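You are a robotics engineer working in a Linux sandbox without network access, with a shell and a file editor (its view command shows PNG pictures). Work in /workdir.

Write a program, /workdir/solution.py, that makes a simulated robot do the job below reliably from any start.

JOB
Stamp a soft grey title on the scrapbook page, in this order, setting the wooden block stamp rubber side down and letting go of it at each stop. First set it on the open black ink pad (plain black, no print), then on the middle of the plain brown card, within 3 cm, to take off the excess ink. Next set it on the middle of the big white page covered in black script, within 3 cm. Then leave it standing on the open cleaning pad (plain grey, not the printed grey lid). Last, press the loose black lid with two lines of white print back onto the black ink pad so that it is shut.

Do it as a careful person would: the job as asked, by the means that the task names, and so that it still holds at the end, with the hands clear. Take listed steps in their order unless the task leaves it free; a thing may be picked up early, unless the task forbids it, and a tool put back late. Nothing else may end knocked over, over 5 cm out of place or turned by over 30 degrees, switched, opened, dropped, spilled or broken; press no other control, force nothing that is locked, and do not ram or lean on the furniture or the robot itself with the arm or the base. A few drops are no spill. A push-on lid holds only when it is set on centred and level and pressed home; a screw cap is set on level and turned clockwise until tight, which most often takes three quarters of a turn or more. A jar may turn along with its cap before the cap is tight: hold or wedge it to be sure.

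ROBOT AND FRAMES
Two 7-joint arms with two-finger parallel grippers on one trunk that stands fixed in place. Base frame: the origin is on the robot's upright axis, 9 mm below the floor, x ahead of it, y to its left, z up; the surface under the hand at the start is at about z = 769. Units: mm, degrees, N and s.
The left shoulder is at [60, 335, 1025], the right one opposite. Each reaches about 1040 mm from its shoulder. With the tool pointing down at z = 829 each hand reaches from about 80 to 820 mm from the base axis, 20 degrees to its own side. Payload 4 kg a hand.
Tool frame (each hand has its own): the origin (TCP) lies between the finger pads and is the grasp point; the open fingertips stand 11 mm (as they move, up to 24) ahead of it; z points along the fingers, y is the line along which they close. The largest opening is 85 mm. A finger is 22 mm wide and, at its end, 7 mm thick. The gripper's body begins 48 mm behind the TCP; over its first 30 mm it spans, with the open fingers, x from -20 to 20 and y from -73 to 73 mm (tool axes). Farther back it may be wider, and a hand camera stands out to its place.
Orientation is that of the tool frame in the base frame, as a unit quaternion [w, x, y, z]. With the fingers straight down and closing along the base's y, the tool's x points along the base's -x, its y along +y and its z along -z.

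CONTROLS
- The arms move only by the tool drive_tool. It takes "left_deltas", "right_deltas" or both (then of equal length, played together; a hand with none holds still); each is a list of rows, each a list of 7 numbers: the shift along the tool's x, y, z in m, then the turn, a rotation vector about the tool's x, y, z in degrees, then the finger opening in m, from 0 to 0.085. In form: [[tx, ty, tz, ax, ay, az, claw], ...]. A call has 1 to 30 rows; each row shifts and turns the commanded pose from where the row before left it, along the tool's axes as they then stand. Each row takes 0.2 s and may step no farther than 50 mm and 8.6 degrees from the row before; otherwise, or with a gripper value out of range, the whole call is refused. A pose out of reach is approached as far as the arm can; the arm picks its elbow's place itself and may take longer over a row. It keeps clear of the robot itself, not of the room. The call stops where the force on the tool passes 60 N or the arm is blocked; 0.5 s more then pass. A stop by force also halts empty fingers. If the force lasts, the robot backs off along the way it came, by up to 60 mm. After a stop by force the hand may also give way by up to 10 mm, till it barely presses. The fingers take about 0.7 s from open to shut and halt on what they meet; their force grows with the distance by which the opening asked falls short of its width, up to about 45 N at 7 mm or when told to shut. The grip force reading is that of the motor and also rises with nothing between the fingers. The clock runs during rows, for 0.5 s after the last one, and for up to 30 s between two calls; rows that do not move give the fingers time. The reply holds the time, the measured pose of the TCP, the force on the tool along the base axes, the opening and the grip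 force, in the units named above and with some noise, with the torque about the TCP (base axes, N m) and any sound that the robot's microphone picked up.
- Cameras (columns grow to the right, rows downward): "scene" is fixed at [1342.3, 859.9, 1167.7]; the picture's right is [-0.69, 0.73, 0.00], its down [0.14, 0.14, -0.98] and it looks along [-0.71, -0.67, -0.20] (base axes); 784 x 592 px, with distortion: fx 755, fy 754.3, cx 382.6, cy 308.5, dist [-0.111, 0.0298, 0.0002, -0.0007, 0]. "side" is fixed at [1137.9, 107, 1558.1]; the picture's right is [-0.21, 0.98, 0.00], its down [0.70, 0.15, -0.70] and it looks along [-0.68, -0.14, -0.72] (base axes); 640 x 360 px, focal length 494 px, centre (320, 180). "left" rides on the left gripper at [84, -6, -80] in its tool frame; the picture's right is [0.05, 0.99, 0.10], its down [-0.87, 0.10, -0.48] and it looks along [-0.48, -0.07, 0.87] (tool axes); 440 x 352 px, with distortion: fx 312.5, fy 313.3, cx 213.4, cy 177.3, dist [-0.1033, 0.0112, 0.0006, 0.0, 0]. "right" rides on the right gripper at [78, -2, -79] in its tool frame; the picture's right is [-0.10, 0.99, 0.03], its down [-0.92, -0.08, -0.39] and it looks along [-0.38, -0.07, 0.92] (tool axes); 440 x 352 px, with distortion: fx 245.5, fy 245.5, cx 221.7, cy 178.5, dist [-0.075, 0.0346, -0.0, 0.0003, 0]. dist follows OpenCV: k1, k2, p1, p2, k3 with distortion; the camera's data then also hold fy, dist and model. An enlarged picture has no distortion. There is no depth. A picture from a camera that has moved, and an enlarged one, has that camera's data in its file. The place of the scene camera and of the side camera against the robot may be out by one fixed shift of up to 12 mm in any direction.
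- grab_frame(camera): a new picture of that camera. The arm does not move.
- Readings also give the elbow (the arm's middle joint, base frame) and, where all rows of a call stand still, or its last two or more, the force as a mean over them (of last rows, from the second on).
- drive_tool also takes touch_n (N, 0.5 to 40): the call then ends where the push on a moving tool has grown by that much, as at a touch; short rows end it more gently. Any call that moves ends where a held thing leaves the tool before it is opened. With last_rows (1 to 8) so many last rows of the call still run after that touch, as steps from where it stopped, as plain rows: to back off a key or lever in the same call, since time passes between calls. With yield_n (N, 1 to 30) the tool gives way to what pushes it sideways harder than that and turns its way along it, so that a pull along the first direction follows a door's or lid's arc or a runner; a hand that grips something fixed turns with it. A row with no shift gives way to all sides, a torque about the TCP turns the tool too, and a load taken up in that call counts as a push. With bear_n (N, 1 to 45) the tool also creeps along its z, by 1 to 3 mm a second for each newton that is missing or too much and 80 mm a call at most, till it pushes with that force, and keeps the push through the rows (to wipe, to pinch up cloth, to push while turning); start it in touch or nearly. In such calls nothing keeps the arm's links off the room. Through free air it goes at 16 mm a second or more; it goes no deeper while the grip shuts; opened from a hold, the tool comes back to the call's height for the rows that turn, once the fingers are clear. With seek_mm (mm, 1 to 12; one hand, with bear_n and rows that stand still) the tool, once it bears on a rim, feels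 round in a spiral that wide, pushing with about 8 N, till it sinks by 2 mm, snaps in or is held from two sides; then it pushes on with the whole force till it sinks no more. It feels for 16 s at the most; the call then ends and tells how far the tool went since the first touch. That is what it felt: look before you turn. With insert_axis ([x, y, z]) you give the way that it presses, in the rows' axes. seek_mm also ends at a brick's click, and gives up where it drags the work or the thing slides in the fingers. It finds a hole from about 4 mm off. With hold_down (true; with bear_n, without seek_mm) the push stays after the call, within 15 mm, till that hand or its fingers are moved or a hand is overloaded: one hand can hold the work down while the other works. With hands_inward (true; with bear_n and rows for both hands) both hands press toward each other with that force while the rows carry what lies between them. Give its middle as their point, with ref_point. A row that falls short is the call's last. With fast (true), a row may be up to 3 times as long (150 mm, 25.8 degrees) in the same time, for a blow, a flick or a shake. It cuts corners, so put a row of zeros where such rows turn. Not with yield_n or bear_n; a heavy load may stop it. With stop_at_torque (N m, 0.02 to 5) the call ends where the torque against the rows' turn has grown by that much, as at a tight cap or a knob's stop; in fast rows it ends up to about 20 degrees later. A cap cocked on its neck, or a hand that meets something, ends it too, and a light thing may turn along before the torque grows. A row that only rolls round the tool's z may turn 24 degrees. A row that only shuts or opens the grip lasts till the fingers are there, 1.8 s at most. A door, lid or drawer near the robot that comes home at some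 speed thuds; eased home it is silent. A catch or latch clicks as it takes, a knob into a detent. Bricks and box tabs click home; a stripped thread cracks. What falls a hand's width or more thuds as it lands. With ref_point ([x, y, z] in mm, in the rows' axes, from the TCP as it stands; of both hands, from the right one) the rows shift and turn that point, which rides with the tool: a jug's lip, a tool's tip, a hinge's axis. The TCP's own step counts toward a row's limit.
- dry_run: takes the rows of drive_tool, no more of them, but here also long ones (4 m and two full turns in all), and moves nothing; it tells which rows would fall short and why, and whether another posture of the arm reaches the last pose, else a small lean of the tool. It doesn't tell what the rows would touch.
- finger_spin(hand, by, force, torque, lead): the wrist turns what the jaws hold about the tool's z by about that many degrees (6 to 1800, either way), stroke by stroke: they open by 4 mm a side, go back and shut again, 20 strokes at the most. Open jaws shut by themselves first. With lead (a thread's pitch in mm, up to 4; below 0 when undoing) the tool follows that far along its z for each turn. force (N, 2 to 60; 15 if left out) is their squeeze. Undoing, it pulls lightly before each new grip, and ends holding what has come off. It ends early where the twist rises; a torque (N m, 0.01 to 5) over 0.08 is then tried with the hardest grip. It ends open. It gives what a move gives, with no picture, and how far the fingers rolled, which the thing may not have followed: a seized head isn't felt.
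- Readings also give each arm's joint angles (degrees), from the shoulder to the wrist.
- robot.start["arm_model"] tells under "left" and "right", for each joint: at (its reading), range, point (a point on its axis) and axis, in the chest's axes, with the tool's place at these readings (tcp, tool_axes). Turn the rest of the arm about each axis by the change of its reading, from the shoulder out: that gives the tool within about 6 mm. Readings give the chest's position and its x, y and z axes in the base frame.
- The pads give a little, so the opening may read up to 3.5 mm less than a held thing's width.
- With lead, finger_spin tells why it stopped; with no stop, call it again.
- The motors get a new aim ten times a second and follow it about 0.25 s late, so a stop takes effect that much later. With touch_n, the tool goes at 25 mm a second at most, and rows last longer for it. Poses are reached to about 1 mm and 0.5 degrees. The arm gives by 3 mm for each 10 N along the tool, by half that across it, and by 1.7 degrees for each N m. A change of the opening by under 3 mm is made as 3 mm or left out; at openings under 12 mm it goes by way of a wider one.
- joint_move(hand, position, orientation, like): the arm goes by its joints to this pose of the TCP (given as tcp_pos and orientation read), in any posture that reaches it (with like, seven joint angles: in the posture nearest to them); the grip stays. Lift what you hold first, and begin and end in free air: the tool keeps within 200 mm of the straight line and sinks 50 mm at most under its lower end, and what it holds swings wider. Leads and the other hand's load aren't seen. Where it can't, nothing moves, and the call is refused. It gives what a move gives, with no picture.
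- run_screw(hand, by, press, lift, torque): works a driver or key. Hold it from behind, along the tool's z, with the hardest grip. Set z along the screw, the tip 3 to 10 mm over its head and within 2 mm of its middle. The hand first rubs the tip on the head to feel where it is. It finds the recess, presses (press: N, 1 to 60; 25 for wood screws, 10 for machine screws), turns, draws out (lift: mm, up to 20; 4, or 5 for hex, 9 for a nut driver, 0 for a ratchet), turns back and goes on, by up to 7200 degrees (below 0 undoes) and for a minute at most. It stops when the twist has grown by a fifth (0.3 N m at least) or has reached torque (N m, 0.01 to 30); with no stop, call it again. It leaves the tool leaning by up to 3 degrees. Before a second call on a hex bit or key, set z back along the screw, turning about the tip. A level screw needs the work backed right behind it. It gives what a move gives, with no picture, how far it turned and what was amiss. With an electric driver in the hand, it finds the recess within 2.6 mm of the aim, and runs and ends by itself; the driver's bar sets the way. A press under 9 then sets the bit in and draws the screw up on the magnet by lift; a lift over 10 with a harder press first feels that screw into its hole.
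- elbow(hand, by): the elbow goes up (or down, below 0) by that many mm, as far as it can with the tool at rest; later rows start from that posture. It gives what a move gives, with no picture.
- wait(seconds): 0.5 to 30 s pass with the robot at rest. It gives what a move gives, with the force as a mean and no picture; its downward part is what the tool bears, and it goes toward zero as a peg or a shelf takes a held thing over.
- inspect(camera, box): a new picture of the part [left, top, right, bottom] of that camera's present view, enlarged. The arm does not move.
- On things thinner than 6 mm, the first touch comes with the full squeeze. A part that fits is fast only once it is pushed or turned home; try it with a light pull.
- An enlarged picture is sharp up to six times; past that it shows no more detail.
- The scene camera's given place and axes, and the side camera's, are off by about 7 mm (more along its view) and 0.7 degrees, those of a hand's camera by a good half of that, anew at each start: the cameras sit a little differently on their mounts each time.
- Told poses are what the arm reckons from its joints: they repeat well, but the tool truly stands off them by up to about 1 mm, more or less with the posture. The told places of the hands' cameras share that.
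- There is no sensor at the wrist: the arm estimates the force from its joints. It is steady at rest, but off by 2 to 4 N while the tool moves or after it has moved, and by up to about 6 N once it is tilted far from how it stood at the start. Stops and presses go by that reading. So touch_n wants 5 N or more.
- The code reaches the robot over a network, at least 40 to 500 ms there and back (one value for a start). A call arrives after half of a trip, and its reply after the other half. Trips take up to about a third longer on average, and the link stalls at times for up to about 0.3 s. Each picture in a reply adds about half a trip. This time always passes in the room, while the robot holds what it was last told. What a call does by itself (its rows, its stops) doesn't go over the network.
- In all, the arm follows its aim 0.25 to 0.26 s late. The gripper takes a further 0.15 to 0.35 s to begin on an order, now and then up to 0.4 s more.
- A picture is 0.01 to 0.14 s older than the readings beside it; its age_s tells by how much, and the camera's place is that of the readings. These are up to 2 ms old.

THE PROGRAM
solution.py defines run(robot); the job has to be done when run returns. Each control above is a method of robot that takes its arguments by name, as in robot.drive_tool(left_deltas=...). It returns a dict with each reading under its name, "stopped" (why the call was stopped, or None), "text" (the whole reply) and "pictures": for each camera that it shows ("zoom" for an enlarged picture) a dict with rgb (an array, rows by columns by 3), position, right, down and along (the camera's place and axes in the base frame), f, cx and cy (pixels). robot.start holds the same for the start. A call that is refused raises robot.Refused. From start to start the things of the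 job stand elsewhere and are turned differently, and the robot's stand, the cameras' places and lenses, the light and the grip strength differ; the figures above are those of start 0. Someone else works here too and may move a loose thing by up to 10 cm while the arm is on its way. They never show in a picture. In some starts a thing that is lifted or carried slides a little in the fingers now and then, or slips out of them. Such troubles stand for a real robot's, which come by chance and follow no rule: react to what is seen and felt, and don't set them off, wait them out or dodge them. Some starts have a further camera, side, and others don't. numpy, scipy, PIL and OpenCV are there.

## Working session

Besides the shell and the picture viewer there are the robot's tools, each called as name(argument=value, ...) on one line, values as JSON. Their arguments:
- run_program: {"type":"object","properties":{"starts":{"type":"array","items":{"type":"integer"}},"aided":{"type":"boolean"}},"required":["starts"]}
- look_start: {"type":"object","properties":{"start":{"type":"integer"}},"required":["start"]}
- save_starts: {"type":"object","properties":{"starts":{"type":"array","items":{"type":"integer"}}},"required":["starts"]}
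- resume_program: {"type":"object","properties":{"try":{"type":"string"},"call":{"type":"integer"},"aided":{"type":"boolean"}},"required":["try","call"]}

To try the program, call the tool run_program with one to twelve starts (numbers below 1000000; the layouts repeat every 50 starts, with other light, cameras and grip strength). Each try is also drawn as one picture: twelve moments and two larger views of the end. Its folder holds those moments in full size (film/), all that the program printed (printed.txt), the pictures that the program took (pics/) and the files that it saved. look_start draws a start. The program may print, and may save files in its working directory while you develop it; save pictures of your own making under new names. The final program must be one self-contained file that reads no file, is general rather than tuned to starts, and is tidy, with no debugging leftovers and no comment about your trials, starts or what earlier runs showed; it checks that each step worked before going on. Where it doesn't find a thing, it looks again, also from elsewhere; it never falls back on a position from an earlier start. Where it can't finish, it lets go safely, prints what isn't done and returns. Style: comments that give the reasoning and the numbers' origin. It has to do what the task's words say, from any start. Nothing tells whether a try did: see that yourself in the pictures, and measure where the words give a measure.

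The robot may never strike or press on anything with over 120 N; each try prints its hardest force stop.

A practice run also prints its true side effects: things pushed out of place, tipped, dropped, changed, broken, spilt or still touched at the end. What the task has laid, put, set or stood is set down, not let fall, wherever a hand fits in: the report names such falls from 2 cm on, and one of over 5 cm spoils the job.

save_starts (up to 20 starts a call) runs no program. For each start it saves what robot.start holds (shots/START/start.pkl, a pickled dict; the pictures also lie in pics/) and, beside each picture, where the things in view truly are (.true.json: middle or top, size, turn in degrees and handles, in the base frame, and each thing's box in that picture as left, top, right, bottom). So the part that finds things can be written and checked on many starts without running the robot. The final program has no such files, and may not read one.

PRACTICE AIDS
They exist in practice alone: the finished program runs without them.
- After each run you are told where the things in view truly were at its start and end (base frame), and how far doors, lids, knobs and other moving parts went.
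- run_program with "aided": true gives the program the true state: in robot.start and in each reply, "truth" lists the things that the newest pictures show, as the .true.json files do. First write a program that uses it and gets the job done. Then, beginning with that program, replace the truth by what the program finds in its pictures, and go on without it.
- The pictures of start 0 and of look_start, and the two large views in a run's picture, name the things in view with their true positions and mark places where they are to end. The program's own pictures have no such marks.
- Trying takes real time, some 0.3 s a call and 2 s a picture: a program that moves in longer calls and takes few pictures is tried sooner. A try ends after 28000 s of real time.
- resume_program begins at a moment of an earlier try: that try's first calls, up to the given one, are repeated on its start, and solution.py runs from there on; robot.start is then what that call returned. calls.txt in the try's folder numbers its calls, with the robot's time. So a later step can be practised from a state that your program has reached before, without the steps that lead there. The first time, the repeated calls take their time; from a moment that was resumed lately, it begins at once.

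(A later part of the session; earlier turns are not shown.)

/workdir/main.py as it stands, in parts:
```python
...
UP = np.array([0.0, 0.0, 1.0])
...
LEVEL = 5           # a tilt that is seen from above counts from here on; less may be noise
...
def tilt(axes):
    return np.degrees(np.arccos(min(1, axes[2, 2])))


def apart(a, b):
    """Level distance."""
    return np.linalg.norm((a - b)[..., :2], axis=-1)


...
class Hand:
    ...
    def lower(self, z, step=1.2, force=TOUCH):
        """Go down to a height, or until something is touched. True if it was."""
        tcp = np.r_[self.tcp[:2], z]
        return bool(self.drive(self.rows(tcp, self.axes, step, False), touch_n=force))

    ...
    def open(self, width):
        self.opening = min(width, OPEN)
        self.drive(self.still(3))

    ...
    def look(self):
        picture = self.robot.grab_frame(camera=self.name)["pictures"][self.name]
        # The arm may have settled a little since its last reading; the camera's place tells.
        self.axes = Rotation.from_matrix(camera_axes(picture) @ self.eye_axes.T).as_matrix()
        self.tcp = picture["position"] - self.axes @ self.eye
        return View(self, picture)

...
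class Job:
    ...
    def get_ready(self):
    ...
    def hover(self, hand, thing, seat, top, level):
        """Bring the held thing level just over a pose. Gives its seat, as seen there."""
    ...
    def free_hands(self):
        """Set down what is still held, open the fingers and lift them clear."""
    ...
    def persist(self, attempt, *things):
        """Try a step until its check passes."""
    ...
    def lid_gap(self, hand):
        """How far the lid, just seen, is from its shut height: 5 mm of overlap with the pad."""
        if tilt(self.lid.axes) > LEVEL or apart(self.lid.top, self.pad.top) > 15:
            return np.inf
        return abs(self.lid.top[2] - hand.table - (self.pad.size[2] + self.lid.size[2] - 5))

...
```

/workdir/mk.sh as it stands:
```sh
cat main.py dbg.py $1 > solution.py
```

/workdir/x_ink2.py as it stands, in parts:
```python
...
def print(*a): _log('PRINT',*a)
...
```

```bash
cd /workdir && python3 - <<'E'
s=open('main.py').read()
a='''        if tilt(self.lid.axes) > LEVEL or apart(self.lid.top, self.pad.top) > 15:
'''
b='''        on_pad = self.snapped or apart(self.lid.top, self.pad.top) < 15
        if not on_pad or tilt(self.lid.axes) > LEVEL:
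'''
assert a in s
open('main.py','w').write(s.replace(a,b))
E
cat > x_lid.py <<'E'

_MODE=[None,0]
def _lidonly(s):
    s.get_ready(); x=round(_T['black ink pad']['centre'][0])
    _MODE[0]={798:'alarm',662:'deaf',621:'caughtx',699:'caughty'}.get(x,'caughty'); print('mode',_MODE[0])
    try: s.persist(s.try_lid,s.lid,s.pad); print('OK')
    except GiveUp as e: print('gave up',e)
    s.free_hands(); s.hands[0].look(); s.hands[1].look()
    l,p=_T['black ink pad lid'],_T['black ink pad']; print('lid-pad',np.subtract(l['centre'],p['centre']),l['tilt'],p['centre'])
Job.run=_lidonly
_lg=Job.lid_gap
def _gap(s,h):
    g=_lg(s,h); l,p=_T['black ink pad lid'],_T['black ink pad']; print(' gap',round(g,2),'tilt',round(tilt(s.lid.axes),1),np.subtract(l['centre'],p['centre']),l['tilt'])
    if _MODE[0]=='alarm' and s.snapped and not _MODE[1]: _MODE[1]=1; return np.inf
    return g+(0.5 if _MODE[0]=='deaf' else 0)
Job.lid_gap=_gap
_nt=Hand.note
def _note(s,r):
    _nt(s,r)
    if _MODE[0]=='deaf': s.heard=''
Hand.note=_note
_sl=Job.set_lid
def _set(s,hand,pad,seat,level):
    if not _MODE[0].startswith('caught') or _MODE[1]: return _sl(s,hand,pad,seat,level)
    _MODE[1]=1; top=pad.top+UP*s.lid.size[2]+level[:,int(_MODE[0][-1]=='y')]*2.5
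    seat=s.hover(hand,s.lid,seat,top,level); s.lid.top,s.lid.axes=top,level; hand.lower(hand.tcp[2]-18,1)
Job.set_lid=_set
E
sh mk.sh x_lid.py
```

```text
(no output)
```

run_program(starts=[86,45,46,47], aided=true)

```text
start 86: the program ran to its end; ended at 229 s after 137 calls; force stops 0; side effects: none; picture: runs/040_start86/film.png
truly, at the start (base frame, mm): road trip stamp middle [865.0, 3.0, 776.0], turned -123.0 degrees; black ink pad middle [798.0, -73.0, 769.0], turned -2.0 degrees; kraft card middle [918.0, 444.0, 763.0], its own corners [[969.0, 406.0, 763.0], [969.0, 482.0, 763.0], [868.0, 483.0, 763.0], [867.0, 406.0, 763.0]], 100% lying open; script scrapbook page middle [836.0, 230.0, 763.0], its own corners [[981.0, 70.0, 763.0], [996.0, 374.0, 763.0], [692.0, 390.0, 763.0], [676.0, 86.0, 763.0]], 100% lying open; stamp cleaning pad middle [456.0, 74.0, 769.0], turned 171.0 degrees; pencil middle [566.0, 364.0, 767.0], turned 86.0 degrees; journaling pen middle [613.0, 358.0, 767.0], turned 72.0 degrees; stamp cleaning pad lid middle [459.0, 211.0, 767.0], turned 48.0 degrees; stylus middle [531.0, 384.0, 767.0], turned 86.0 degrees; teal ink pad lid middle [553.0, 100.0, 775.0], turned 87.0 degrees; teal ink pad middle [553.0, 100.0, 769.0], turned 87.0 degrees; punch lever middle [518.0, -319.0, 800.0], turned to -0.0 degrees (shut 0.0, open 12.0); paper pad's cover middle [588.0, -173.0, 769.0], turned to -0.0 degrees (shut 0.0, open 180.0); teal dotted pad sheet middle [588.0, -173.0, 767.0], its own corners [[659.0, -253.0, 767.0], [667.0, -101.0, 767.0], [517.0, -92.0, 768.0], [508.0, -245.0, 768.0]], 100% lying open; paper pad middle [586.0, -173.0, 766.0], turned 87.0 degrees; blue check pad sheet middle [588.0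, -173.0, 767.0], its own corners [[659.0, -253.0, 767.0], [667.0, -101.0, 767.0], [517.0, -92.0, 767.0], [508.0, -245.0, 767.0]], 100% lying open
truly, at the end (base frame, mm): road trip stamp middle [865.0, 3.0, 776.0], turned -123.0 degrees; black ink pad middle [800.0, -68.0, 769.0], turned -2.0 degrees; kraft card middle [918.0, 444.0, 763.0], its own corners [[969.0, 406.0, 763.0], [969.0, 482.0, 763.0], [868.0, 483.0, 763.0], [867.0, 406.0, 763.0]], 100% lying open; script scrapbook page middle [836.0, 230.0, 763.0], its own corners [[981.0, 70.0, 763.0], [996.0, 374.0, 763.0], [692.0, 390.0, 763.0], [676.0, 86.0, 763.0]], 100% lying open; stamp cleaning pad middle [456.0, 74.0, 769.0], turned 171.0 degrees; black ink pad lid middle [800.0, -68.0, 775.0], turned -2.0 degrees; pink dotted paper middle [779.0, -188.0, 764.0], its own corners [[858.0, -260.0, 764.0], [851.0, -108.0, 764.0], [699.0, -115.0, 764.0], [706.0, -268.0, 764.0]], 100% lying open; green sprig paper middle [772.0, -195.0, 764.0], its own corners [[845.0, -275.0, 764.0], [851.0, -122.0, 764.0], [699.0, -116.0, 764.0], [693.0, -269.0, 764.0]], 100% lying open; yellow check paper middle [766.0, -203.0, 763.0], its own corners [[832.0, -288.0, 763.0], [851.0, -137.0, 763.0], [700.0, -118.0, 763.0], [680.0, -269.0, 763.0]], 100% lying open; paper burnisher middle [929.0, -37.0, 766.0], turned -125.0 degrees; paper pad's cover middle [588.0, -173.0, 769.0], turned to -0.0 degrees (shut 0.0, open 180.0); teal dotted pad sheet middle [588.0, -173.0, 767.0], its own corners [[659.0, -253.0, 767.0], [667.0, -101.0, 767.0], [517.0, -92.0, 768.0], [508.0, -245.0, 768.0]], 100% lying open; blue check pad sheet middle [588.0, -173.0, 767.0], its own corners [[659.0, -253.0, 767.0], [667.0, -101.0, 767.0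], [517.0, -92.0, 767.0], [508.0, -245.0, 767.0]], 100% lying open; yellow leaf pad sheet middle [588.0, -173.0, 766.0], its own corners [[659.0, -253.0, 766.0], [667.0, -101.0, 766.0], [517.0, -92.0, 767.0], [508.0, -245.0, 767.0]], 100% lying open; brown sprig pad sheet middle [588.0, -173.0, 766.0], its own corners [[659.0, -253.0, 766.0], [667.0, -101.0, 766.0], [517.0, -92.0, 766.0], [508.0, -245.0, 766.0]], 100% lying open; coral striped pad sheet middle [588.0, -173.0, 765.0], its own corners [[659.0, -253.0, 765.0], [667.0, -101.0, 765.0], [517.0, -92.0, 766.0], [508.0, -245.0, 766.0]], 100% lying open
truly, parts that move: punch lever turns from 0 (shut) to 12 (open) degrees: -0 at the start, -0 to -0 on the way, -0 at the end; paper pad's cover turns from 0 (shut) to 180 (open) degrees: -0 at the start, -0 to -0 on the way, -0 at the end; embossing crank turns from 0 (shut) to 1440 (open) degrees: 0 at the start, 0 to 0 on the way, 0 at the end; embossing folder's lid turns from 0 (shut) to 110 (open) degrees: -0 at the start, -0 to -0 on the way, -0 at the end; embossing folder slides from 0 (shut) to 200 (open) mm: 0 at the start, 0 to 0 on the way, 0 at the end; album cover turns from 0 (shut) to 180 (open) degrees: -0 at the start, -0 to -0 on the way, -0 at the end
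mode alarm
 gap inf tilt 0.0 [-136.   71.   -2.] 0
 gap 1.31 tilt 1.3 [-1.  0.  7.] 0
 gap 0.1 tilt 2.4 [0. 0. 6.] 0
Trouble with the black lid: it didn't go home. Looking again.
 gap 0.22 tilt 3.2 [0. 0. 6.] 0
 gap 0.1 tilt 1.7 [0. 0. 6.] 0
OK
lid-pad [0. 0. 6.] 0 [800.0, -68.0, 769.0]

start 45: the program ran to its end; ended at 656 s after 354 calls; force stops 0; side effects: none; picture: runs/040_start45/film.png
truly, at the start (base frame, mm): road trip stamp middle [526.0, 16.0, 766.0], turned -32.0 degrees; black ink pad middle [662.0, 36.0, 759.0], turned 175.0 degrees; kraft card middle [531.0, -465.0, 754.0], its own corners [[480.0, -427.0, 754.0], [480.0, -503.0, 754.0], [582.0, -503.0, 754.0], [582.0, -427.0, 754.0]], 100% lying open; script scrapbook page middle [612.0, -250.0, 754.0], its own corners [[466.0, -91.0, 754.0], [452.0, -396.0, 754.0], [757.0, -410.0, 754.0], [771.0, -105.0, 754.0]], 100% lying open; stamp cleaning pad middle [789.0, -222.0, 760.0], turned -22.0 degrees; glue stick cap middle [616.0, 329.0, 833.0], turned -70.0 degrees; mint card middle [503.0, 157.0, 754.0], its own corners [[452.0, 195.0, 754.0], [452.0, 119.0, 754.0], [554.0, 119.0, 754.0], [554.0, 195.0, 754.0]], 100% lying open; paper burnisher middle [498.0, 82.0, 757.0], turned -24.0 degrees; ink dauber middle [462.0, 325.0, 781.0], turned -93.0 degrees; glue stick middle [616.0, 329.0, 794.0], turned -70.0 degrees; pink dotted paper middle [667.0, 168.0, 754.0], its own corners [[587.0, 240.0, 754.0], [595.0, 88.0, 754.0], [747.0, 96.0, 754.0], [739.0, 248.0, 754.0]], 100% lying open; green sprig paper middle [673.0, 175.0, 754.0], its own corners [[600.0, 254.0, 754.0], [595.0, 102.0, 754.0], [747.0, 97.0, 754.0], [752.0, 249.0, 754.0]], 100% lying open;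 yellow check paper middle [680.0, 183.0, 754.0], its own corners [[613.0, 268.0, 754.0], [595.0, 117.0, 754.0], [746.0, 98.0, 754.0], [765.0, 249.0, 754.0]], 100% lying open; embossing crank middle [724.0, 360.0, 877.0], turned to 0.0 degrees (shut 0.0, open 1440.0); embossing folder's lid middle [617.0, 465.0, 791.0], turned to -0.0 degrees (shut 0.0, open 110.0); embossing folder middle [621.0, 466.0, 786.0], slid to 0.0 (shut 0.0, open 200.0)
truly, at the end (base frame, mm): road trip stamp middle [526.0, 16.0, 766.0], turned -32.0 degrees; black ink pad middle [675.0, -7.0, 759.0], turned 175.0 degrees; kraft card middle [531.0, -465.0, 754.0], its own corners [[480.0, -427.0, 754.0], [480.0, -503.0, 754.0], [582.0, -503.0, 754.0], [582.0, -427.0, 754.0]], 100% lying open; script scrapbook page middle [612.0, -250.0, 754.0], its own corners [[466.0, -91.0, 754.0], [452.0, -396.0, 754.0], [757.0, -410.0, 754.0], [771.0, -105.0, 754.0]], 100% lying open; stamp cleaning pad middle [789.0, -222.0, 760.0], turned -22.0 degrees; black ink pad lid middle [675.0, -7.0, 765.0], turned -5.0 degrees; pink dotted paper middle [667.0, 168.0, 754.0], its own corners [[587.0, 240.0, 754.0], [595.0, 88.0, 754.0], [747.0, 96.0, 754.0], [739.0, 248.0, 754.0]], 100% lying open; green sprig paper middle [673.0, 175.0, 754.0], its own corners [[600.0, 254.0, 754.0], [595.0, 102.0, 754.0], [747.0, 97.0, 754.0], [752.0, 249.0, 754.0]], 100% lying open; paper burnisher middle [498.0, 82.0, 757.0], turned -24.0 degrees; yellow check paper middle [680.0, 183.0, 754.0], its own corners [[613.0, 268.0, 754.0], [595.0, 117.0, 754.0], [746.0, 98.0, 754.0], [765.0, 249.0, 754.0]], 100% lying open; teal ink pad lid middle [894.0, -119.0, 765.0], turned -93.0 degrees; mint card middle [503.0, 157.0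, 754.0], its own corners [[452.0, 195.0, 754.0], [452.0, 119.0, 754.0], [554.0, 119.0, 754.0], [554.0, 195.0, 754.0]], 100% lying open; paper pad's cover middle [858.0, 154.0, 760.0], turned to -0.0 degrees (shut 0.0, open 180.0); teal ink pad middle [894.0, -119.0, 759.0], turned -93.0 degrees; teal dotted pad sheet middle [858.0, 154.0, 757.0], its own corners [[787.0, 234.0, 757.0], [779.0, 82.0, 757.0], [930.0, 74.0, 758.0], [937.0, 226.0, 758.0]], 100% lying open; paper pad middle [859.0, 154.0, 757.0], turned -93.0 degrees
truly, parts that move: embossing crank turns from 0 (shut) to 1440 (open) degrees: 0 at the start, 0 to 0 on the way, 0 at the end; embossing folder's lid turns from 0 (shut) to 110 (open) degrees: -0 at the start, -0 to -0 on the way, -0 at the end; embossing folder slides from 0 (shut) to 200 (open) mm: 0 at the start, 0 to 0 on the way, 0 at the end; album cover turns from 0 (shut) to 180 (open) degrees: -0 at the start, -0 to -0 on the way, -0 at the end; paper pad's cover turns from 0 (shut) to 180 (open) degrees: -0 at the start, -0 to -0 on the way, -0 at the end
mode deaf
 gap inf tilt 0.0 [122. -54.  -2.] 0
 gap 1.5 tilt 0.4 [0. 0. 7.] 0
 gap 0.18 tilt 0.2 [0. 0. 6.] 0
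Trouble with the black lid: it didn't go home. Looking again.
Trouble with the black lid: it slipped out of the fingers. Looking again.
 gap 0.47 tilt 0.6 [0. 0. 6.] 0
 gap 0.3 tilt 0.2 [0. 0. 6.] 0
Trouble with the black lid: it didn't go home. Looking again.
Trouble with the black lid: it didn't sink over the rim. Looking again.
 gap 1.31 tilt 0.4 [0. 0. 6.] 0
 gap 0.61 tilt 0.2 [0. 0. 6.] 0
Trouble with the black lid: it didn't go home. Looking again.
Trouble with the black lid: it slipped out of the fingers. Looking again.
 gap 0.66 tilt 0.2 [0. 0. 6.] 0
 gap 0.26 tilt 0.3 [0. 0. 6.] 0
Trouble with the black lid: it didn't go home. Looking again.
Trouble with the black lid: it didn't sink over the rim. Looking again.
 gap 0.78 tilt 0.7 [0. 0. 6.] 0
 gap 0.34 tilt 0.3 [0. 0. 6.] 0
Trouble with the black lid: it didn't go home. Looking again.
Trouble with the black lid: it didn't sink over the rim. Looking again.
gave up it didn't sink over the rim
lid-pad [0. 0. 6.] 0 [675.0, -7.0, 759.0]

start 46: the program ran to its end; ended at 309 s after 176 calls; force stops 0; side effects: none; picture: runs/040_start46/film.png
truly, at the start (base frame, mm): road trip stamp middle [525.0, 42.0, 766.0], turned -175.0 degrees; black ink pad middle [621.0, 11.0, 759.0], turned -90.0 degrees; kraft card middle [509.0, -415.0, 754.0], its own corners [[460.0, -375.0, 754.0], [457.0, -451.0, 754.0], [559.0, -455.0, 754.0], [561.0, -379.0, 754.0]], 100% lying open; script scrapbook page middle [597.0, -203.0, 754.0], its own corners [[457.0, -39.0, 754.0], [433.0, -343.0, 754.0], [737.0, -367.0, 754.0], [761.0, -63.0, 754.0]], 100% lying open; stamp cleaning pad middle [985.0, -296.0, 759.0], turned 52.0 degrees; mint card middle [502.0, 208.0, 754.0], its own corners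 [[453.0, 248.0, 754.0], [450.0, 171.0, 754.0], [552.0, 168.0, 754.0], [554.0, 244.0, 754.0]], 100% lying open; paper burnisher middle [491.0, 107.0, 757.0], turned 2.0 degrees; glue stick cap middle [563.0, 360.0, 833.0], turned -89.0 degrees; pink dotted paper middle [666.0, 213.0, 755.0], its own corners [[588.0, 288.0, 755.0], [591.0, 135.0, 754.0], [744.0, 138.0, 755.0], [741.0, 291.0, 755.0]], 100% lying open; glue stick middle [563.0, 360.0, 794.0], turned -89.0 degrees; green sprig paper middle [673.0, 220.0, 754.0], its own corners [[602.0, 302.0, 754.0], [592.0, 150.0, 754.0], [744.0, 139.0, 754.0], [754.0, 291.0, 754.0]], 100% lying open; yellow check paper middle [679.0, 228.0, 754.0], its own corners [[616.0, 315.0, 754.0], [592.0, 164.0, 754.0], [743.0, 141.0, 754.0], [766.0, 291.0, 754.0]], 100% lying open; ink dauber middle [466.0, 376.0, 781.0], turned -95.0 degrees; embossing crank middle [738.0, 397.0, 877.0], turned to 0.0 degrees (shut 0.0, open 1440.0); black ink pad lid middle [778.0, 24.0, 757.0], turned -95.0 degrees; blank gift tag middle [790.0, 349.0, 754.0], its own corners [[820.0, 369.0, 754.0], [752.0, 375.0, 754.0], [748.0, 330.0, 754.0], [817.0, 324.0, 754.0]], 100% lying open
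truly, at the end (base frame, mm): road trip stamp middle [525.0, 42.0, 766.0], turned -175.0 degrees; black ink pad middle [625.0, 21.0, 759.0], turned -90.0 degrees; kraft card middle [509.0, -415.0, 754.0], its own corners [[460.0, -375.0, 754.0], [457.0, -451.0, 754.0], [559.0, -455.0, 754.0], [561.0, -379.0, 754.0]], 100% lying open; script scrapbook page middle [597.0, -203.0, 754.0], its own corners [[457.0, -39.0, 754.0], [433.0, -343.0, 754.0], [737.0, -367.0, 754.0], [761.0, -63.0, 754.0]], 100% lying open; stamp cleaning pad middle [985.0, -296.0, 759.0], turned 52.0 degrees; black ink pad lid middle [625.0, 21.0, 765.0], turned -90.0 degrees; paper burnisher middle [491.0, 107.0, 757.0], turned 2.0 degrees; pink dotted paper middle [666.0, 213.0, 755.0], its own corners [[588.0, 288.0, 755.0], [591.0, 135.0, 754.0], [744.0, 138.0, 755.0], [741.0, 291.0, 755.0]], 100% lying open; green sprig paper middle [673.0, 220.0, 754.0], its own corners [[602.0, 302.0, 754.0], [592.0, 150.0, 754.0], [744.0, 139.0, 754.0], [754.0, 291.0, 754.0]], 100% lying open; yellow check paper middle [679.0, 228.0, 754.0], its own corners [[616.0, 315.0, 754.0], [592.0, 164.0, 754.0], [743.0, 141.0, 754.0], [766.0, 291.0, 754.0]], 100% lying open; mint card middle [502.0, 208.0, 754.0], its own corners [[453.0, 248.0, 754.0], [450.0, 171.0, 754.0], [552.0, 168.0, 754.0], [554.0, 244.0, 754.0]], 100% lying open; glue stick cap middle [563.0, 360.0, 833.0], turned -89.0 degrees; embossing folder's lid middle [636.0, 507.0, 792.0], turned to -0.0 degrees (shut 0.0, open 110.0); paper pad's cover middle [856.0, 193.0, 760.0], turned to -0.0 degrees (shut 0.0, open 180.0); teal dotted pad sheet middle [857.0, 193.0, 757.0], its own corners [[788.0, 275.0, 757.0], [775.0, 123.0, 757.0], [925.0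, 110.0, 758.0], [938.0, 262.0, 758.0]], 100% lying open; embossing folder middle [639.0, 507.0, 786.0], slid to 0.0 (shut 0.0, open 200.0)
truly, parts that move: embossing crank turns from 0 (shut) to 1440 (open) degrees: 0 at the start, 0 to 0 on the way, 0 at the end; embossing folder's lid turns from 0 (shut) to 110 (open) degrees: -0 at the start, -0 to -0 on the way, -0 at the end; embossing folder slides from 0 (shut) to 200 (open) mm: 0 at the start, 0 to 0 on the way, 0 at the end; album cover turns from 0 (shut) to 180 (open) degrees: -0 at the start, -0 to -0 on the way, -0 at the end; paper pad's cover turns from 0 (shut) to 180 (open) degrees: -0 at the start, -0 to -0 on the way, -0 at the end
mode caughtx
 gap inf tilt 0.0 [157.  13.  -2.] 0
 gap 3.13 tilt 2.5 [0. 3. 9.] 3
 gap 1.55 tilt 0.4 [0. 0. 7.] 0
Trouble with the black lid: it didn't go home. Looking again.
 gap 1.83 tilt 0.4 [-1.  0.  7.] 0
 gap 0.57 tilt 0.1 [0. 0. 6.] 0
OK
lid-pad [0. 0. 6.] 0 [625.0, 21.0, 759.0]

start 47: the program ran to its end; ended at 262 s after 157 calls; force stops 0; side effects: none; picture: runs/040_start47/film.png
truly, at the start (base frame, mm): road trip stamp middle [650.0, -124.0, 779.0], turned 151.0 degrees; black ink pad middle [699.0, -33.0, 772.0], turned -133.0 degrees; kraft card middle [578.0, -524.0, 766.0], its own corners [[527.0, -486.0, 766.0], [527.0, -562.0, 766.0], [629.0, -563.0, 766.0], [629.0, -486.0, 766.0]], 100% lying open; script scrapbook page middle [659.0, -310.0, 766.0], its own corners [[514.0, -150.0, 766.0], [499.0, -455.0, 766.0], [804.0, -470.0, 766.0], [819.0, -165.0, 766.0]], 100% lying open; stamp cleaning pad middle [850.0, -297.0, 772.0], turned 104.0 degrees; glue stick cap middle [627.0, 301.0, 845.0], turned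 -112.0 degrees; ink dauber middle [511.0, 265.0, 794.0], turned -93.0 degrees; mint card middle [552.0, 98.0, 766.0], its own corners [[501.0, 136.0, 766.0], [501.0, 60.0, 766.0], [602.0, 60.0, 766.0], [602.0, 136.0, 766.0]], 100% lying open; glue stick middle [627.0, 301.0, 806.0], turned -112.0 degrees; embossing crank middle [729.0, 300.0, 889.0], turned to 0.0 degrees (shut 0.0, open 1440.0); paper burnisher middle [544.0, -31.0, 769.0], turned -6.0 degrees; pink dotted paper middle [715.0, 108.0, 767.0], its own corners [[635.0, 180.0, 767.0], [643.0, 28.0, 767.0], [795.0, 36.0, 767.0], [788.0, 188.0, 767.0]], 100% lying open; green sprig paper middle [722.0, 116.0, 766.0], its own corners [[648.0, 195.0, 766.0], [643.0, 42.0, 766.0], [795.0, 37.0, 766.0], [801.0, 189.0, 766.0]], 100% lying open; yellow check paper middle [728.0, 123.0, 766.0], its own corners [[662.0, 208.0, 766.0], [643.0, 57.0, 766.0], [794.0, 38.0, 766.0], [813.0, 190.0, 766.0]], 100% lying open; embossing folder's lid middle [634.0, 416.0, 804.0], turned to -0.0 degrees (shut 0.0, open 110.0); embossing folder middle [638.0, 416.0, 799.0], slid to 0.0 (shut 0.0, open 200.0)
truly, at the end (base frame, mm): road trip stamp middle [650.0, -124.0, 779.0], turned 151.0 degrees; black ink pad middle [702.0, -32.0, 772.0], turned -133.0 degrees; kraft card middle [578.0, -524.0, 766.0], its own corners [[527.0, -486.0, 766.0], [527.0, -562.0, 766.0], [629.0, -563.0, 766.0], [629.0, -486.0, 766.0]], 100% lying open; script scrapbook page middle [659.0, -310.0, 766.0], its own corners [[514.0, -150.0, 766.0], [499.0, -455.0, 766.0], [804.0, -470.0, 766.0], [819.0, -165.0, 766.0]], 100% lying open; stamp cleaning pad middle [850.0, -297.0, 772.0], turned 104.0 degrees; black ink pad lid middle [702.0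, -32.0, 777.0], turned -133.0 degrees; paper burnisher middle [544.0, -31.0, 769.0], turned -6.0 degrees; pink dotted paper middle [715.0, 108.0, 767.0], its own corners [[635.0, 180.0, 767.0], [643.0, 28.0, 767.0], [795.0, 36.0, 767.0], [788.0, 188.0, 767.0]], 100% lying open; green sprig paper middle [722.0, 116.0, 766.0], its own corners [[648.0, 195.0, 766.0], [643.0, 42.0, 766.0], [795.0, 37.0, 766.0], [801.0, 189.0, 766.0]], 100% lying open; yellow check paper middle [728.0, 123.0, 766.0], its own corners [[662.0, 208.0, 766.0], [643.0, 57.0, 766.0], [794.0, 38.0, 766.0], [813.0, 190.0, 766.0]], 100% lying open; mint card middle [552.0, 98.0, 766.0], its own corners [[501.0, 136.0, 766.0], [501.0, 60.0, 766.0], [602.0, 60.0, 766.0], [602.0, 136.0, 766.0]], 100% lying open; paper pad's cover middle [906.0, 94.0, 772.0], turned to -0.0 degrees (shut 0.0, open 180.0); teal dotted pad sheet middle [906.0, 94.0, 770.0], its own corners [[835.0, 174.0, 770.0], [827.0, 22.0, 770.0], [978.0, 14.0, 770.0], [986.0, 166.0, 770.0]], 100% lying open; yellow leaf pad sheet middle [906.0, 94.0, 769.0], its own corners [[835.0, 174.0, 769.0], [827.0, 22.0, 769.0], [978.0, 14.0, 769.0], [986.0, 166.0, 769.0]], 100% lying open; paper pad middle [908.0, 94.0, 769.0], turned -93.0 degrees; narrow paper strip middle [516.0, -676.0, 779.0], its own corners [[468.0, -661.0, 777.0], [466.0, -669.0, 777.0], [564.0, -692.0, 779.0], [566.0, -684.0, 779.0]], 100% lying open
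truly, parts that move: embossing crank turns from 0 (shut) to 1440 (open) degrees: 0 at the start, 0 to 0 on the way, 0 at the end; embossing folder's lid turns from 0 (shut) to 110 (open) degrees: -0 at the start, -0 to -0 on the way, -0 at the end; embossing folder slides from 0 (shut) to 200 (open) mm: 0 at the start, 0 to 0 on the way, 0 at the end; paper pad's cover turns from 0 (shut) to 180 (open) degrees: -0 at the start, -0 to -0 on the way, -0 at the end
mode caughty
 gap inf tilt 0.0 [133. -44.  -2.] 0
 gap 3.27 tilt 3.4 [-1.  2.  8.] 3
Trouble with the black lid: it doesn't sit on the pad. Looking again.
 gap 3.96 tilt 3.6 [-1.  2.  8.] 3
 gap 2.12 tilt 0.1 [0. 0. 6.] 0
 gap 1.01 tilt 0.2 [0. 0. 5.] 0
OK
lid-pad [0. 0. 5.] 0 [702.0, -32.0, 772.0]
```

```bash
cd /workdir && cp main.py solution.py
```

```text
(no output)
```

```bash
cd /workdir && cp main.py main_v12.py && cmp main.py solution.py && awk 'length>100' solution.py | wc -l; python3 -m pyflakes solution.py 2>&1 | head; ls runs | sed 's/.*start//' | sort -nu | tr '\n' ' '; ls shots | sort -n | tr '\n' ' '
```

```text
0
python3.13: No module named pyflakes
0 1 2 3 4 5 6 7 8 9 10 11 12 13 14 15 16 17 18 19 20 21 22 23 24 25 26 27 28 29 30 31 32 33 34 35 36 37 38 39 40 41 42 43 44 45 46 47 48 49 86 103 108 109 111 112 114 118 126 129 133 159 164 171 225 228 293 319 0 1 2 3 4 5 6 7 8 9 10 11 12 13 14 15 16 17 18 19 20 21 22 23 24 25 26 27 28 29 30 31 32 33 34 
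```

run_program(starts=[1036,2203,3417,4521,5608,6733,7812,8940,9027,10149])

```text
start 1036: the program ran to its end; ended at 463 s after 290 calls; force stops 0; side effects: none; picture: runs/041_start1036/film.png
truly, at the start (base frame, mm): road trip stamp middle [865.0, 3.0, 776.0], turned -123.0 degrees; black ink pad middle [798.0, -73.0, 769.0], turned -2.0 degrees; kraft card middle [918.0, 444.0, 763.0], its own corners [[969.0, 406.0, 763.0], [969.0, 482.0, 763.0], [868.0, 482.0, 763.0], [867.0, 406.0, 763.0]], 100% lying open; script scrapbook page middle [836.0, 230.0, 763.0], its own corners [[981.0, 70.0, 763.0], [996.0, 374.0, 763.0], [692.0, 390.0, 763.0], [676.0, 86.0, 763.0]], 100% lying open; stamp cleaning pad middle [456.0, 74.0, 769.0], turned 171.0 degrees; teal ink pad lid middle [553.0, 100.0, 775.0], turned 87.0 degrees; stamp cleaning pad lid middle [459.0, 211.0, 767.0], turned 48.0 degrees; teal ink pad middle [553.0, 100.0, 769.0], turned 87.0 degrees; paper pad's cover middle [588.0, -173.0, 769.0], turned to -0.0 degrees (shut 0.0, open 180.0); teal dotted pad sheet middle [588.0, -173.0, 767.0], its own corners [[659.0, -253.0, 767.0], [667.0, -101.0, 767.0], [517.0, -92.0, 768.0], [508.0, -245.0, 768.0]], 100% lying open; blue check pad sheet middle [588.0, -173.0, 767.0], its own corners [[659.0, -253.0, 767.0], [667.0, -101.0, 767.0], [517.0, -92.0, 767.0], [508.0, -245.0, 767.0]], 100% lying open; paper pad middle [586.0, -173.0, 766.0], turned 87.0 degrees; yellow leaf pad sheet middle [588.0, -173.0, 766.0], its own corners [[659.0, -253.0, 766.0], [667.0, -101.0, 766.0], [517.0, -92.0, 767.0], [508.0, -245.0, 767.0]], 100% lying open; brown sprig pad sheet middle [588.0, -173.0, 766.0], its own corners [[659.0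, -253.0, 766.0], [667.0, -101.0, 766.0], [517.0, -92.0, 766.0], [508.0, -245.0, 766.0]], 100% lying open; coral striped pad sheet middle [588.0, -173.0, 765.0], its own corners [[659.0, -253.0, 765.0], [667.0, -101.0, 765.0], [517.0, -92.0, 766.0], [508.0, -245.0, 766.0]], 100% lying open; grey honeycomb pad sheet middle [588.0, -173.0, 765.0], its own corners [[659.0, -253.0, 765.0], [667.0, -101.0, 765.0], [517.0, -92.0, 765.0], [508.0, -245.0, 765.0]], 100% lying open
truly, at the end (base frame, mm): road trip stamp middle [456.0, 77.0, 788.0], turned -167.0 degrees; black ink pad middle [800.0, -70.0, 769.0], turned -2.0 degrees; kraft card middle [918.0, 444.0, 763.0], its own corners [[970.0, 406.0, 763.0], [969.0, 483.0, 763.0], [867.0, 481.0, 763.0], [868.0, 405.0, 763.0]], 100% lying open; script scrapbook page middle [836.0, 230.0, 763.0], its own corners [[981.0, 70.0, 763.0], [996.0, 374.0, 763.0], [692.0, 390.0, 763.0], [676.0, 86.0, 763.0]], 100% lying open; stamp cleaning pad middle [456.0, 74.0, 769.0], turned 171.0 degrees; button box lid middle [643.0, 692.0, 838.0], turned 81.0 degrees; eraser middle [598.0, 523.0, 769.0], turned 125.0 degrees; stylus middle [531.0, 384.0, 767.0], turned 86.0 degrees; button box middle [643.0, 692.0, 802.0], turned 81.0 degrees; punch lever middle [518.0, -319.0, 800.0], turned to -0.0 degrees (shut 0.0, open 12.0); embossing crank middle [746.0, -373.0, 886.0], turned to 0.0 degrees (shut 0.0, open 1440.0); pencil middle [566.0, 364.0, 767.0], turned 86.0 degrees; journaling pen middle [613.0, 357.0, 767.0], turned 72.0 degrees; coffee mug middle [768.0, 537.0, 810.0], turned 84.0 degrees; tag punch middle [525.0, -320.0, 778.0], turned 86.0 degrees; embossing machine middle [758.0, -478.0, 820.0], turned 97.0 degrees
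truly, parts that move: paper pad's cover turns from 0 (shut) to 180 (open) degrees: -0 at the start, -0 to -0 on the way, -0 at the end; punch lever turns from 0 (shut) to 12 (open) degrees: -0 at the start, -0 to -0 on the way, -0 at the end; embossing crank turns from 0 (shut) to 1440 (open) degrees: 0 at the start, 0 to 0 on the way, 0 at the end; embossing folder's lid turns from 0 (shut) to 110 (open) degrees: -0 at the start, -0 to -0 on the way, -0 at the end; embossing folder slides from 0 (shut) to 200 (open) mm: 0 at the start, 0 to 0 on the way, 0 at the end; album cover turns from 0 (shut) to 180 (open) degrees: -0 at the start, -0 to -0 on the way, -0 at the end
Done: finding the things.
Done: setting the stamp on the ink pad.
Done: setting the stamp on the brown card.
Done: setting the stamp on the page.
Done: setting the stamp on the cleaning pad.
Done: checking the title.
Done: shutting the ink pad.
Done: checking that the stamp still stands on the cleaning pad.

start 2203: the program ran to its end; ended at 475 s after 266 calls; force stops 0; side effects: none; picture: runs/041_start2203/film.png
truly, at the start (base frame, mm): road trip stamp middle [556.0, -9.0, 780.0], turned -25.0 degrees; black ink pad middle [643.0, 8.0, 773.0], turned 9.0 degrees; kraft card middle [549.0, -436.0, 768.0], its own corners [[495.0, -403.0, 768.0], [502.0, -479.0, 768.0], [603.0, -470.0, 768.0], [596.0, -394.0, 768.0]], 100% lying open; script scrapbook page middle [610.0, -215.0, 768.0], its own corners [[451.0, -70.0, 768.0], [464.0, -374.0, 768.0], [769.0, -361.0, 768.0], [755.0, -56.0, 768.0]], 100% lying open; stamp cleaning pad middle [699.0, -241.0, 774.0], turned 80.0 degrees; mint card middle [465.0, 181.0, 768.0], its own corners [[411.0, 214.0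, 768.0], [418.0, 138.0, 768.0], [519.0, 148.0, 768.0], [512.0, 223.0, 768.0]], 100% lying open; glue stick cap middle [547.0, 382.0, 847.0], turned -109.0 degrees; ink dauber middle [408.0, 344.0, 795.0], turned -88.0 degrees; paper burnisher middle [459.0, 82.0, 771.0], turned -2.0 degrees; embossing crank middle [625.0, 406.0, 891.0], turned to 0.0 degrees (shut 0.0, open 1440.0); glue stick middle [547.0, 382.0, 808.0], turned -109.0 degrees; pink dotted paper middle [627.0, 206.0, 769.0], its own corners [[541.0, 271.0, 769.0], [562.0, 120.0, 768.0], [713.0, 142.0, 769.0], [692.0, 293.0, 769.0]], 100% lying open; green sprig paper middle [633.0, 214.0, 768.0], its own corners [[552.0, 286.0, 768.0], [561.0, 134.0, 768.0], [713.0, 143.0, 768.0], [704.0, 295.0, 768.0]], 100% lying open; yellow check paper middle [638.0, 223.0, 768.0], its own corners [[565.0, 301.0, 768.0], [560.0, 149.0, 768.0], [712.0, 144.0, 768.0], [717.0, 296.0, 768.0]], 100% lying open; embossing folder's lid middle [508.0, 499.0, 806.0], turned to -0.0 degrees (shut 0.0, open 110.0); long white offcut middle [374.0, -539.0, 766.0], its own corners [[362.0, -461.0, 766.0], [377.0, -618.0, 766.0], [386.0, -618.0, 766.0], [371.0, -460.0, 766.0]], 100% lying open
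truly, at the end (base frame, mm): road trip stamp middle [700.0, -241.0, 793.0], turned 59.0 degrees; black ink pad middle [647.0, 4.0, 773.0], turned 9.0 degrees; kraft card middle [549.0, -436.0, 768.0], its own corners [[495.0, -403.0, 768.0], [502.0, -479.0, 768.0], [603.0, -470.0, 768.0], [596.0, -394.0, 768.0]], 100% lying open; script scrapbook page middle [610.0, -215.0, 768.0], its own corners [[451.0, -70.0, 768.0], [464.0, -374.0, 768.0], [769.0, -361.0, 768.0], [755.0, -56.0, 768.0]], 100% lying open; stamp cleaning pad middle [699.0, -241.0, 774.0], turned 79.0 degrees; embossing crank middle [625.0, 406.0, 891.0], turned to 0.0 degrees (shut 0.0, open 1440.0); embossing folder's lid middle [508.0, 499.0, 806.0], turned to -0.0 degrees (shut 0.0, open 110.0); embossing folder middle [511.0, 500.0, 800.0], slid to 0.0 (shut 0.0, open 200.0); glue stick cap middle [547.0, 382.0, 847.0], turned -109.0 degrees; floral die cut middle [512.0, -596.0, 782.0], its own corners [[504.0, -574.0, 782.0], [500.0, -616.0, 782.0], [519.0, -617.0, 782.0], [523.0, -576.0, 782.0]], 100% lying open; narrow paper strip middle [501.0, -593.0, 781.0], its own corners [[453.0, -582.0, 780.0], [451.0, -591.0, 780.0], [550.0, -604.0, 781.0], [552.0, -596.0, 781.0]], 100% lying open; yellow honeycomb tag middle [539.0, -586.0, 782.0], its own corners [[535.0, -569.0, 781.0], [529.0, -602.0, 782.0], [546.0, -604.0, 782.0], [545.0, -569.0, 781.0]], 100% lying open; embossing machine middle [613.0, 511.0, 824.0], turned -84.0 degrees; orange paper strip middle [535.0, -614.0, 782.0], its own corners [[488.0, -607.0, 783.0], [488.0, -618.0, 783.0], [583.0, -620.0, 782.0], [583.0, -609.0, 782.0]], 100% lying open; sage flowered scrap middle [466.0, -607.0, 780.0], its own corners [[449.0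, -590.0, 779.0], [447.0, -622.0, 779.0], [483.0, -624.0, 780.0], [485.0, -592.0, 780.0]], 100% lying open; white square card middle [521.0, -634.0, 781.0], its own corners [[485.0, -593.0, 781.0], [480.0, -670.0, 780.0], [556.0, -674.0, 781.0], [561.0, -598.0, 781.0]], 100% lying open
truly, parts that move: embossing crank turns from 0 (shut) to 1440 (open) degrees: 0 at the start, 0 to 0 on the way, 0 at the end; embossing folder's lid turns from 0 (shut) to 110 (open) degrees: -0 at the start, -0 to -0 on the way, -0 at the end; embossing folder slides from 0 (shut) to 200 (open) mm: 0 at the start, 0 to 0 on the way, 0 at the end; paper pad's cover turns from 0 (shut) to 180 (open) degrees: -0 at the start, -0 to -0 on the way, -0 at the end; punch lever turns from 0 (shut) to 12 (open) degrees: -0 at the start, -0 to -0 on the way, -0 at the end; album cover turns from 0 (shut) to 180 (open) degrees: -0 at the start, -0 to -0 on the way, -0 at the end
Done: finding the things.
Done: setting the stamp on the ink pad.
Done: setting the stamp on the brown card.
Done: setting the stamp on the page.
Done: setting the stamp on the cleaning pad.
Done: checking the title.
Done: shutting the ink pad.
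Done: checking that the stamp still stands on the cleaning pad.

start 3417: the program ran to its end; ended at 476 s after 259 calls; force stops 0; side effects: none; picture: runs/041_start3417/film.png
truly, at the start (base frame, mm): road trip stamp middle [440.0, -38.0, 772.0], turned -153.0 degrees; black ink pad middle [563.0, 14.0, 765.0], turned 64.0 degrees; kraft card middle [464.0, -462.0, 759.0], its own corners [[411.0, -427.0, 759.0], [416.0, -503.0, 759.0], [517.0, -496.0, 759.0], [512.0, -420.0, 759.0]], 100% lying open; script scrapbook page middle [531.0, -242.0, 759.0], its own corners [[376.0, -92.0, 759.0], [381.0, -397.0, 759.0], [686.0, -392.0, 759.0], [681.0, -88.0, 759.0]], 100% lying open; stamp cleaning pad middle [909.0, -98.0, 765.0], turned -172.0 degrees; embossing crank middle [570.0, 353.0, 882.0], turned to 0.0 degrees (shut 0.0, open 1440.0); glue stick cap middle [422.0, 327.0, 839.0], turned -136.0 degrees; pink dotted paper middle [561.0, 178.0, 760.0], its own corners [[476.0, 245.0, 760.0], [494.0, 94.0, 760.0], [645.0, 111.0, 760.0], [628.0, 263.0, 760.0]], 100% lying open; green sprig paper middle [567.0, 187.0, 760.0], its own corners [[488.0, 261.0, 760.0], [493.0, 108.0, 760.0], [645.0, 112.0, 760.0], [641.0, 265.0, 760.0]], 100% lying open; yellow check paper middle [573.0, 195.0, 759.0], its own corners [[501.0, 275.0, 759.0], [492.0, 123.0, 759.0], [644.0, 114.0, 759.0], [653.0, 266.0, 759.0]], 100% lying open; glue stick middle [422.0, 327.0, 800.0], turned -136.0 degrees; mint card middle [398.0, 158.0, 759.0], its own corners [[345.0, 193.0, 759.0], [350.0, 117.0, 759.0], [451.0, 123.0, 759.0], [446.0, 199.0, 759.0]], 100% lying open; ink dauber middle [346.0, 322.0, 787.0], turned -89.0 degrees; paper burnisher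 middle [393.0, 54.0, 762.0], turned 33.0 degrees; blank gift tag middle [671.0, 326.0, 759.0], its own corners [[700.0, 348.0, 759.0], [631.0, 348.0, 759.0], [631.0, 303.0, 759.0], [700.0, 303.0, 759.0]], 100% lying open; embossing folder's lid middle [462.0, 456.0, 797.0], turned to -0.0 degrees (shut 0.0, open 110.0)
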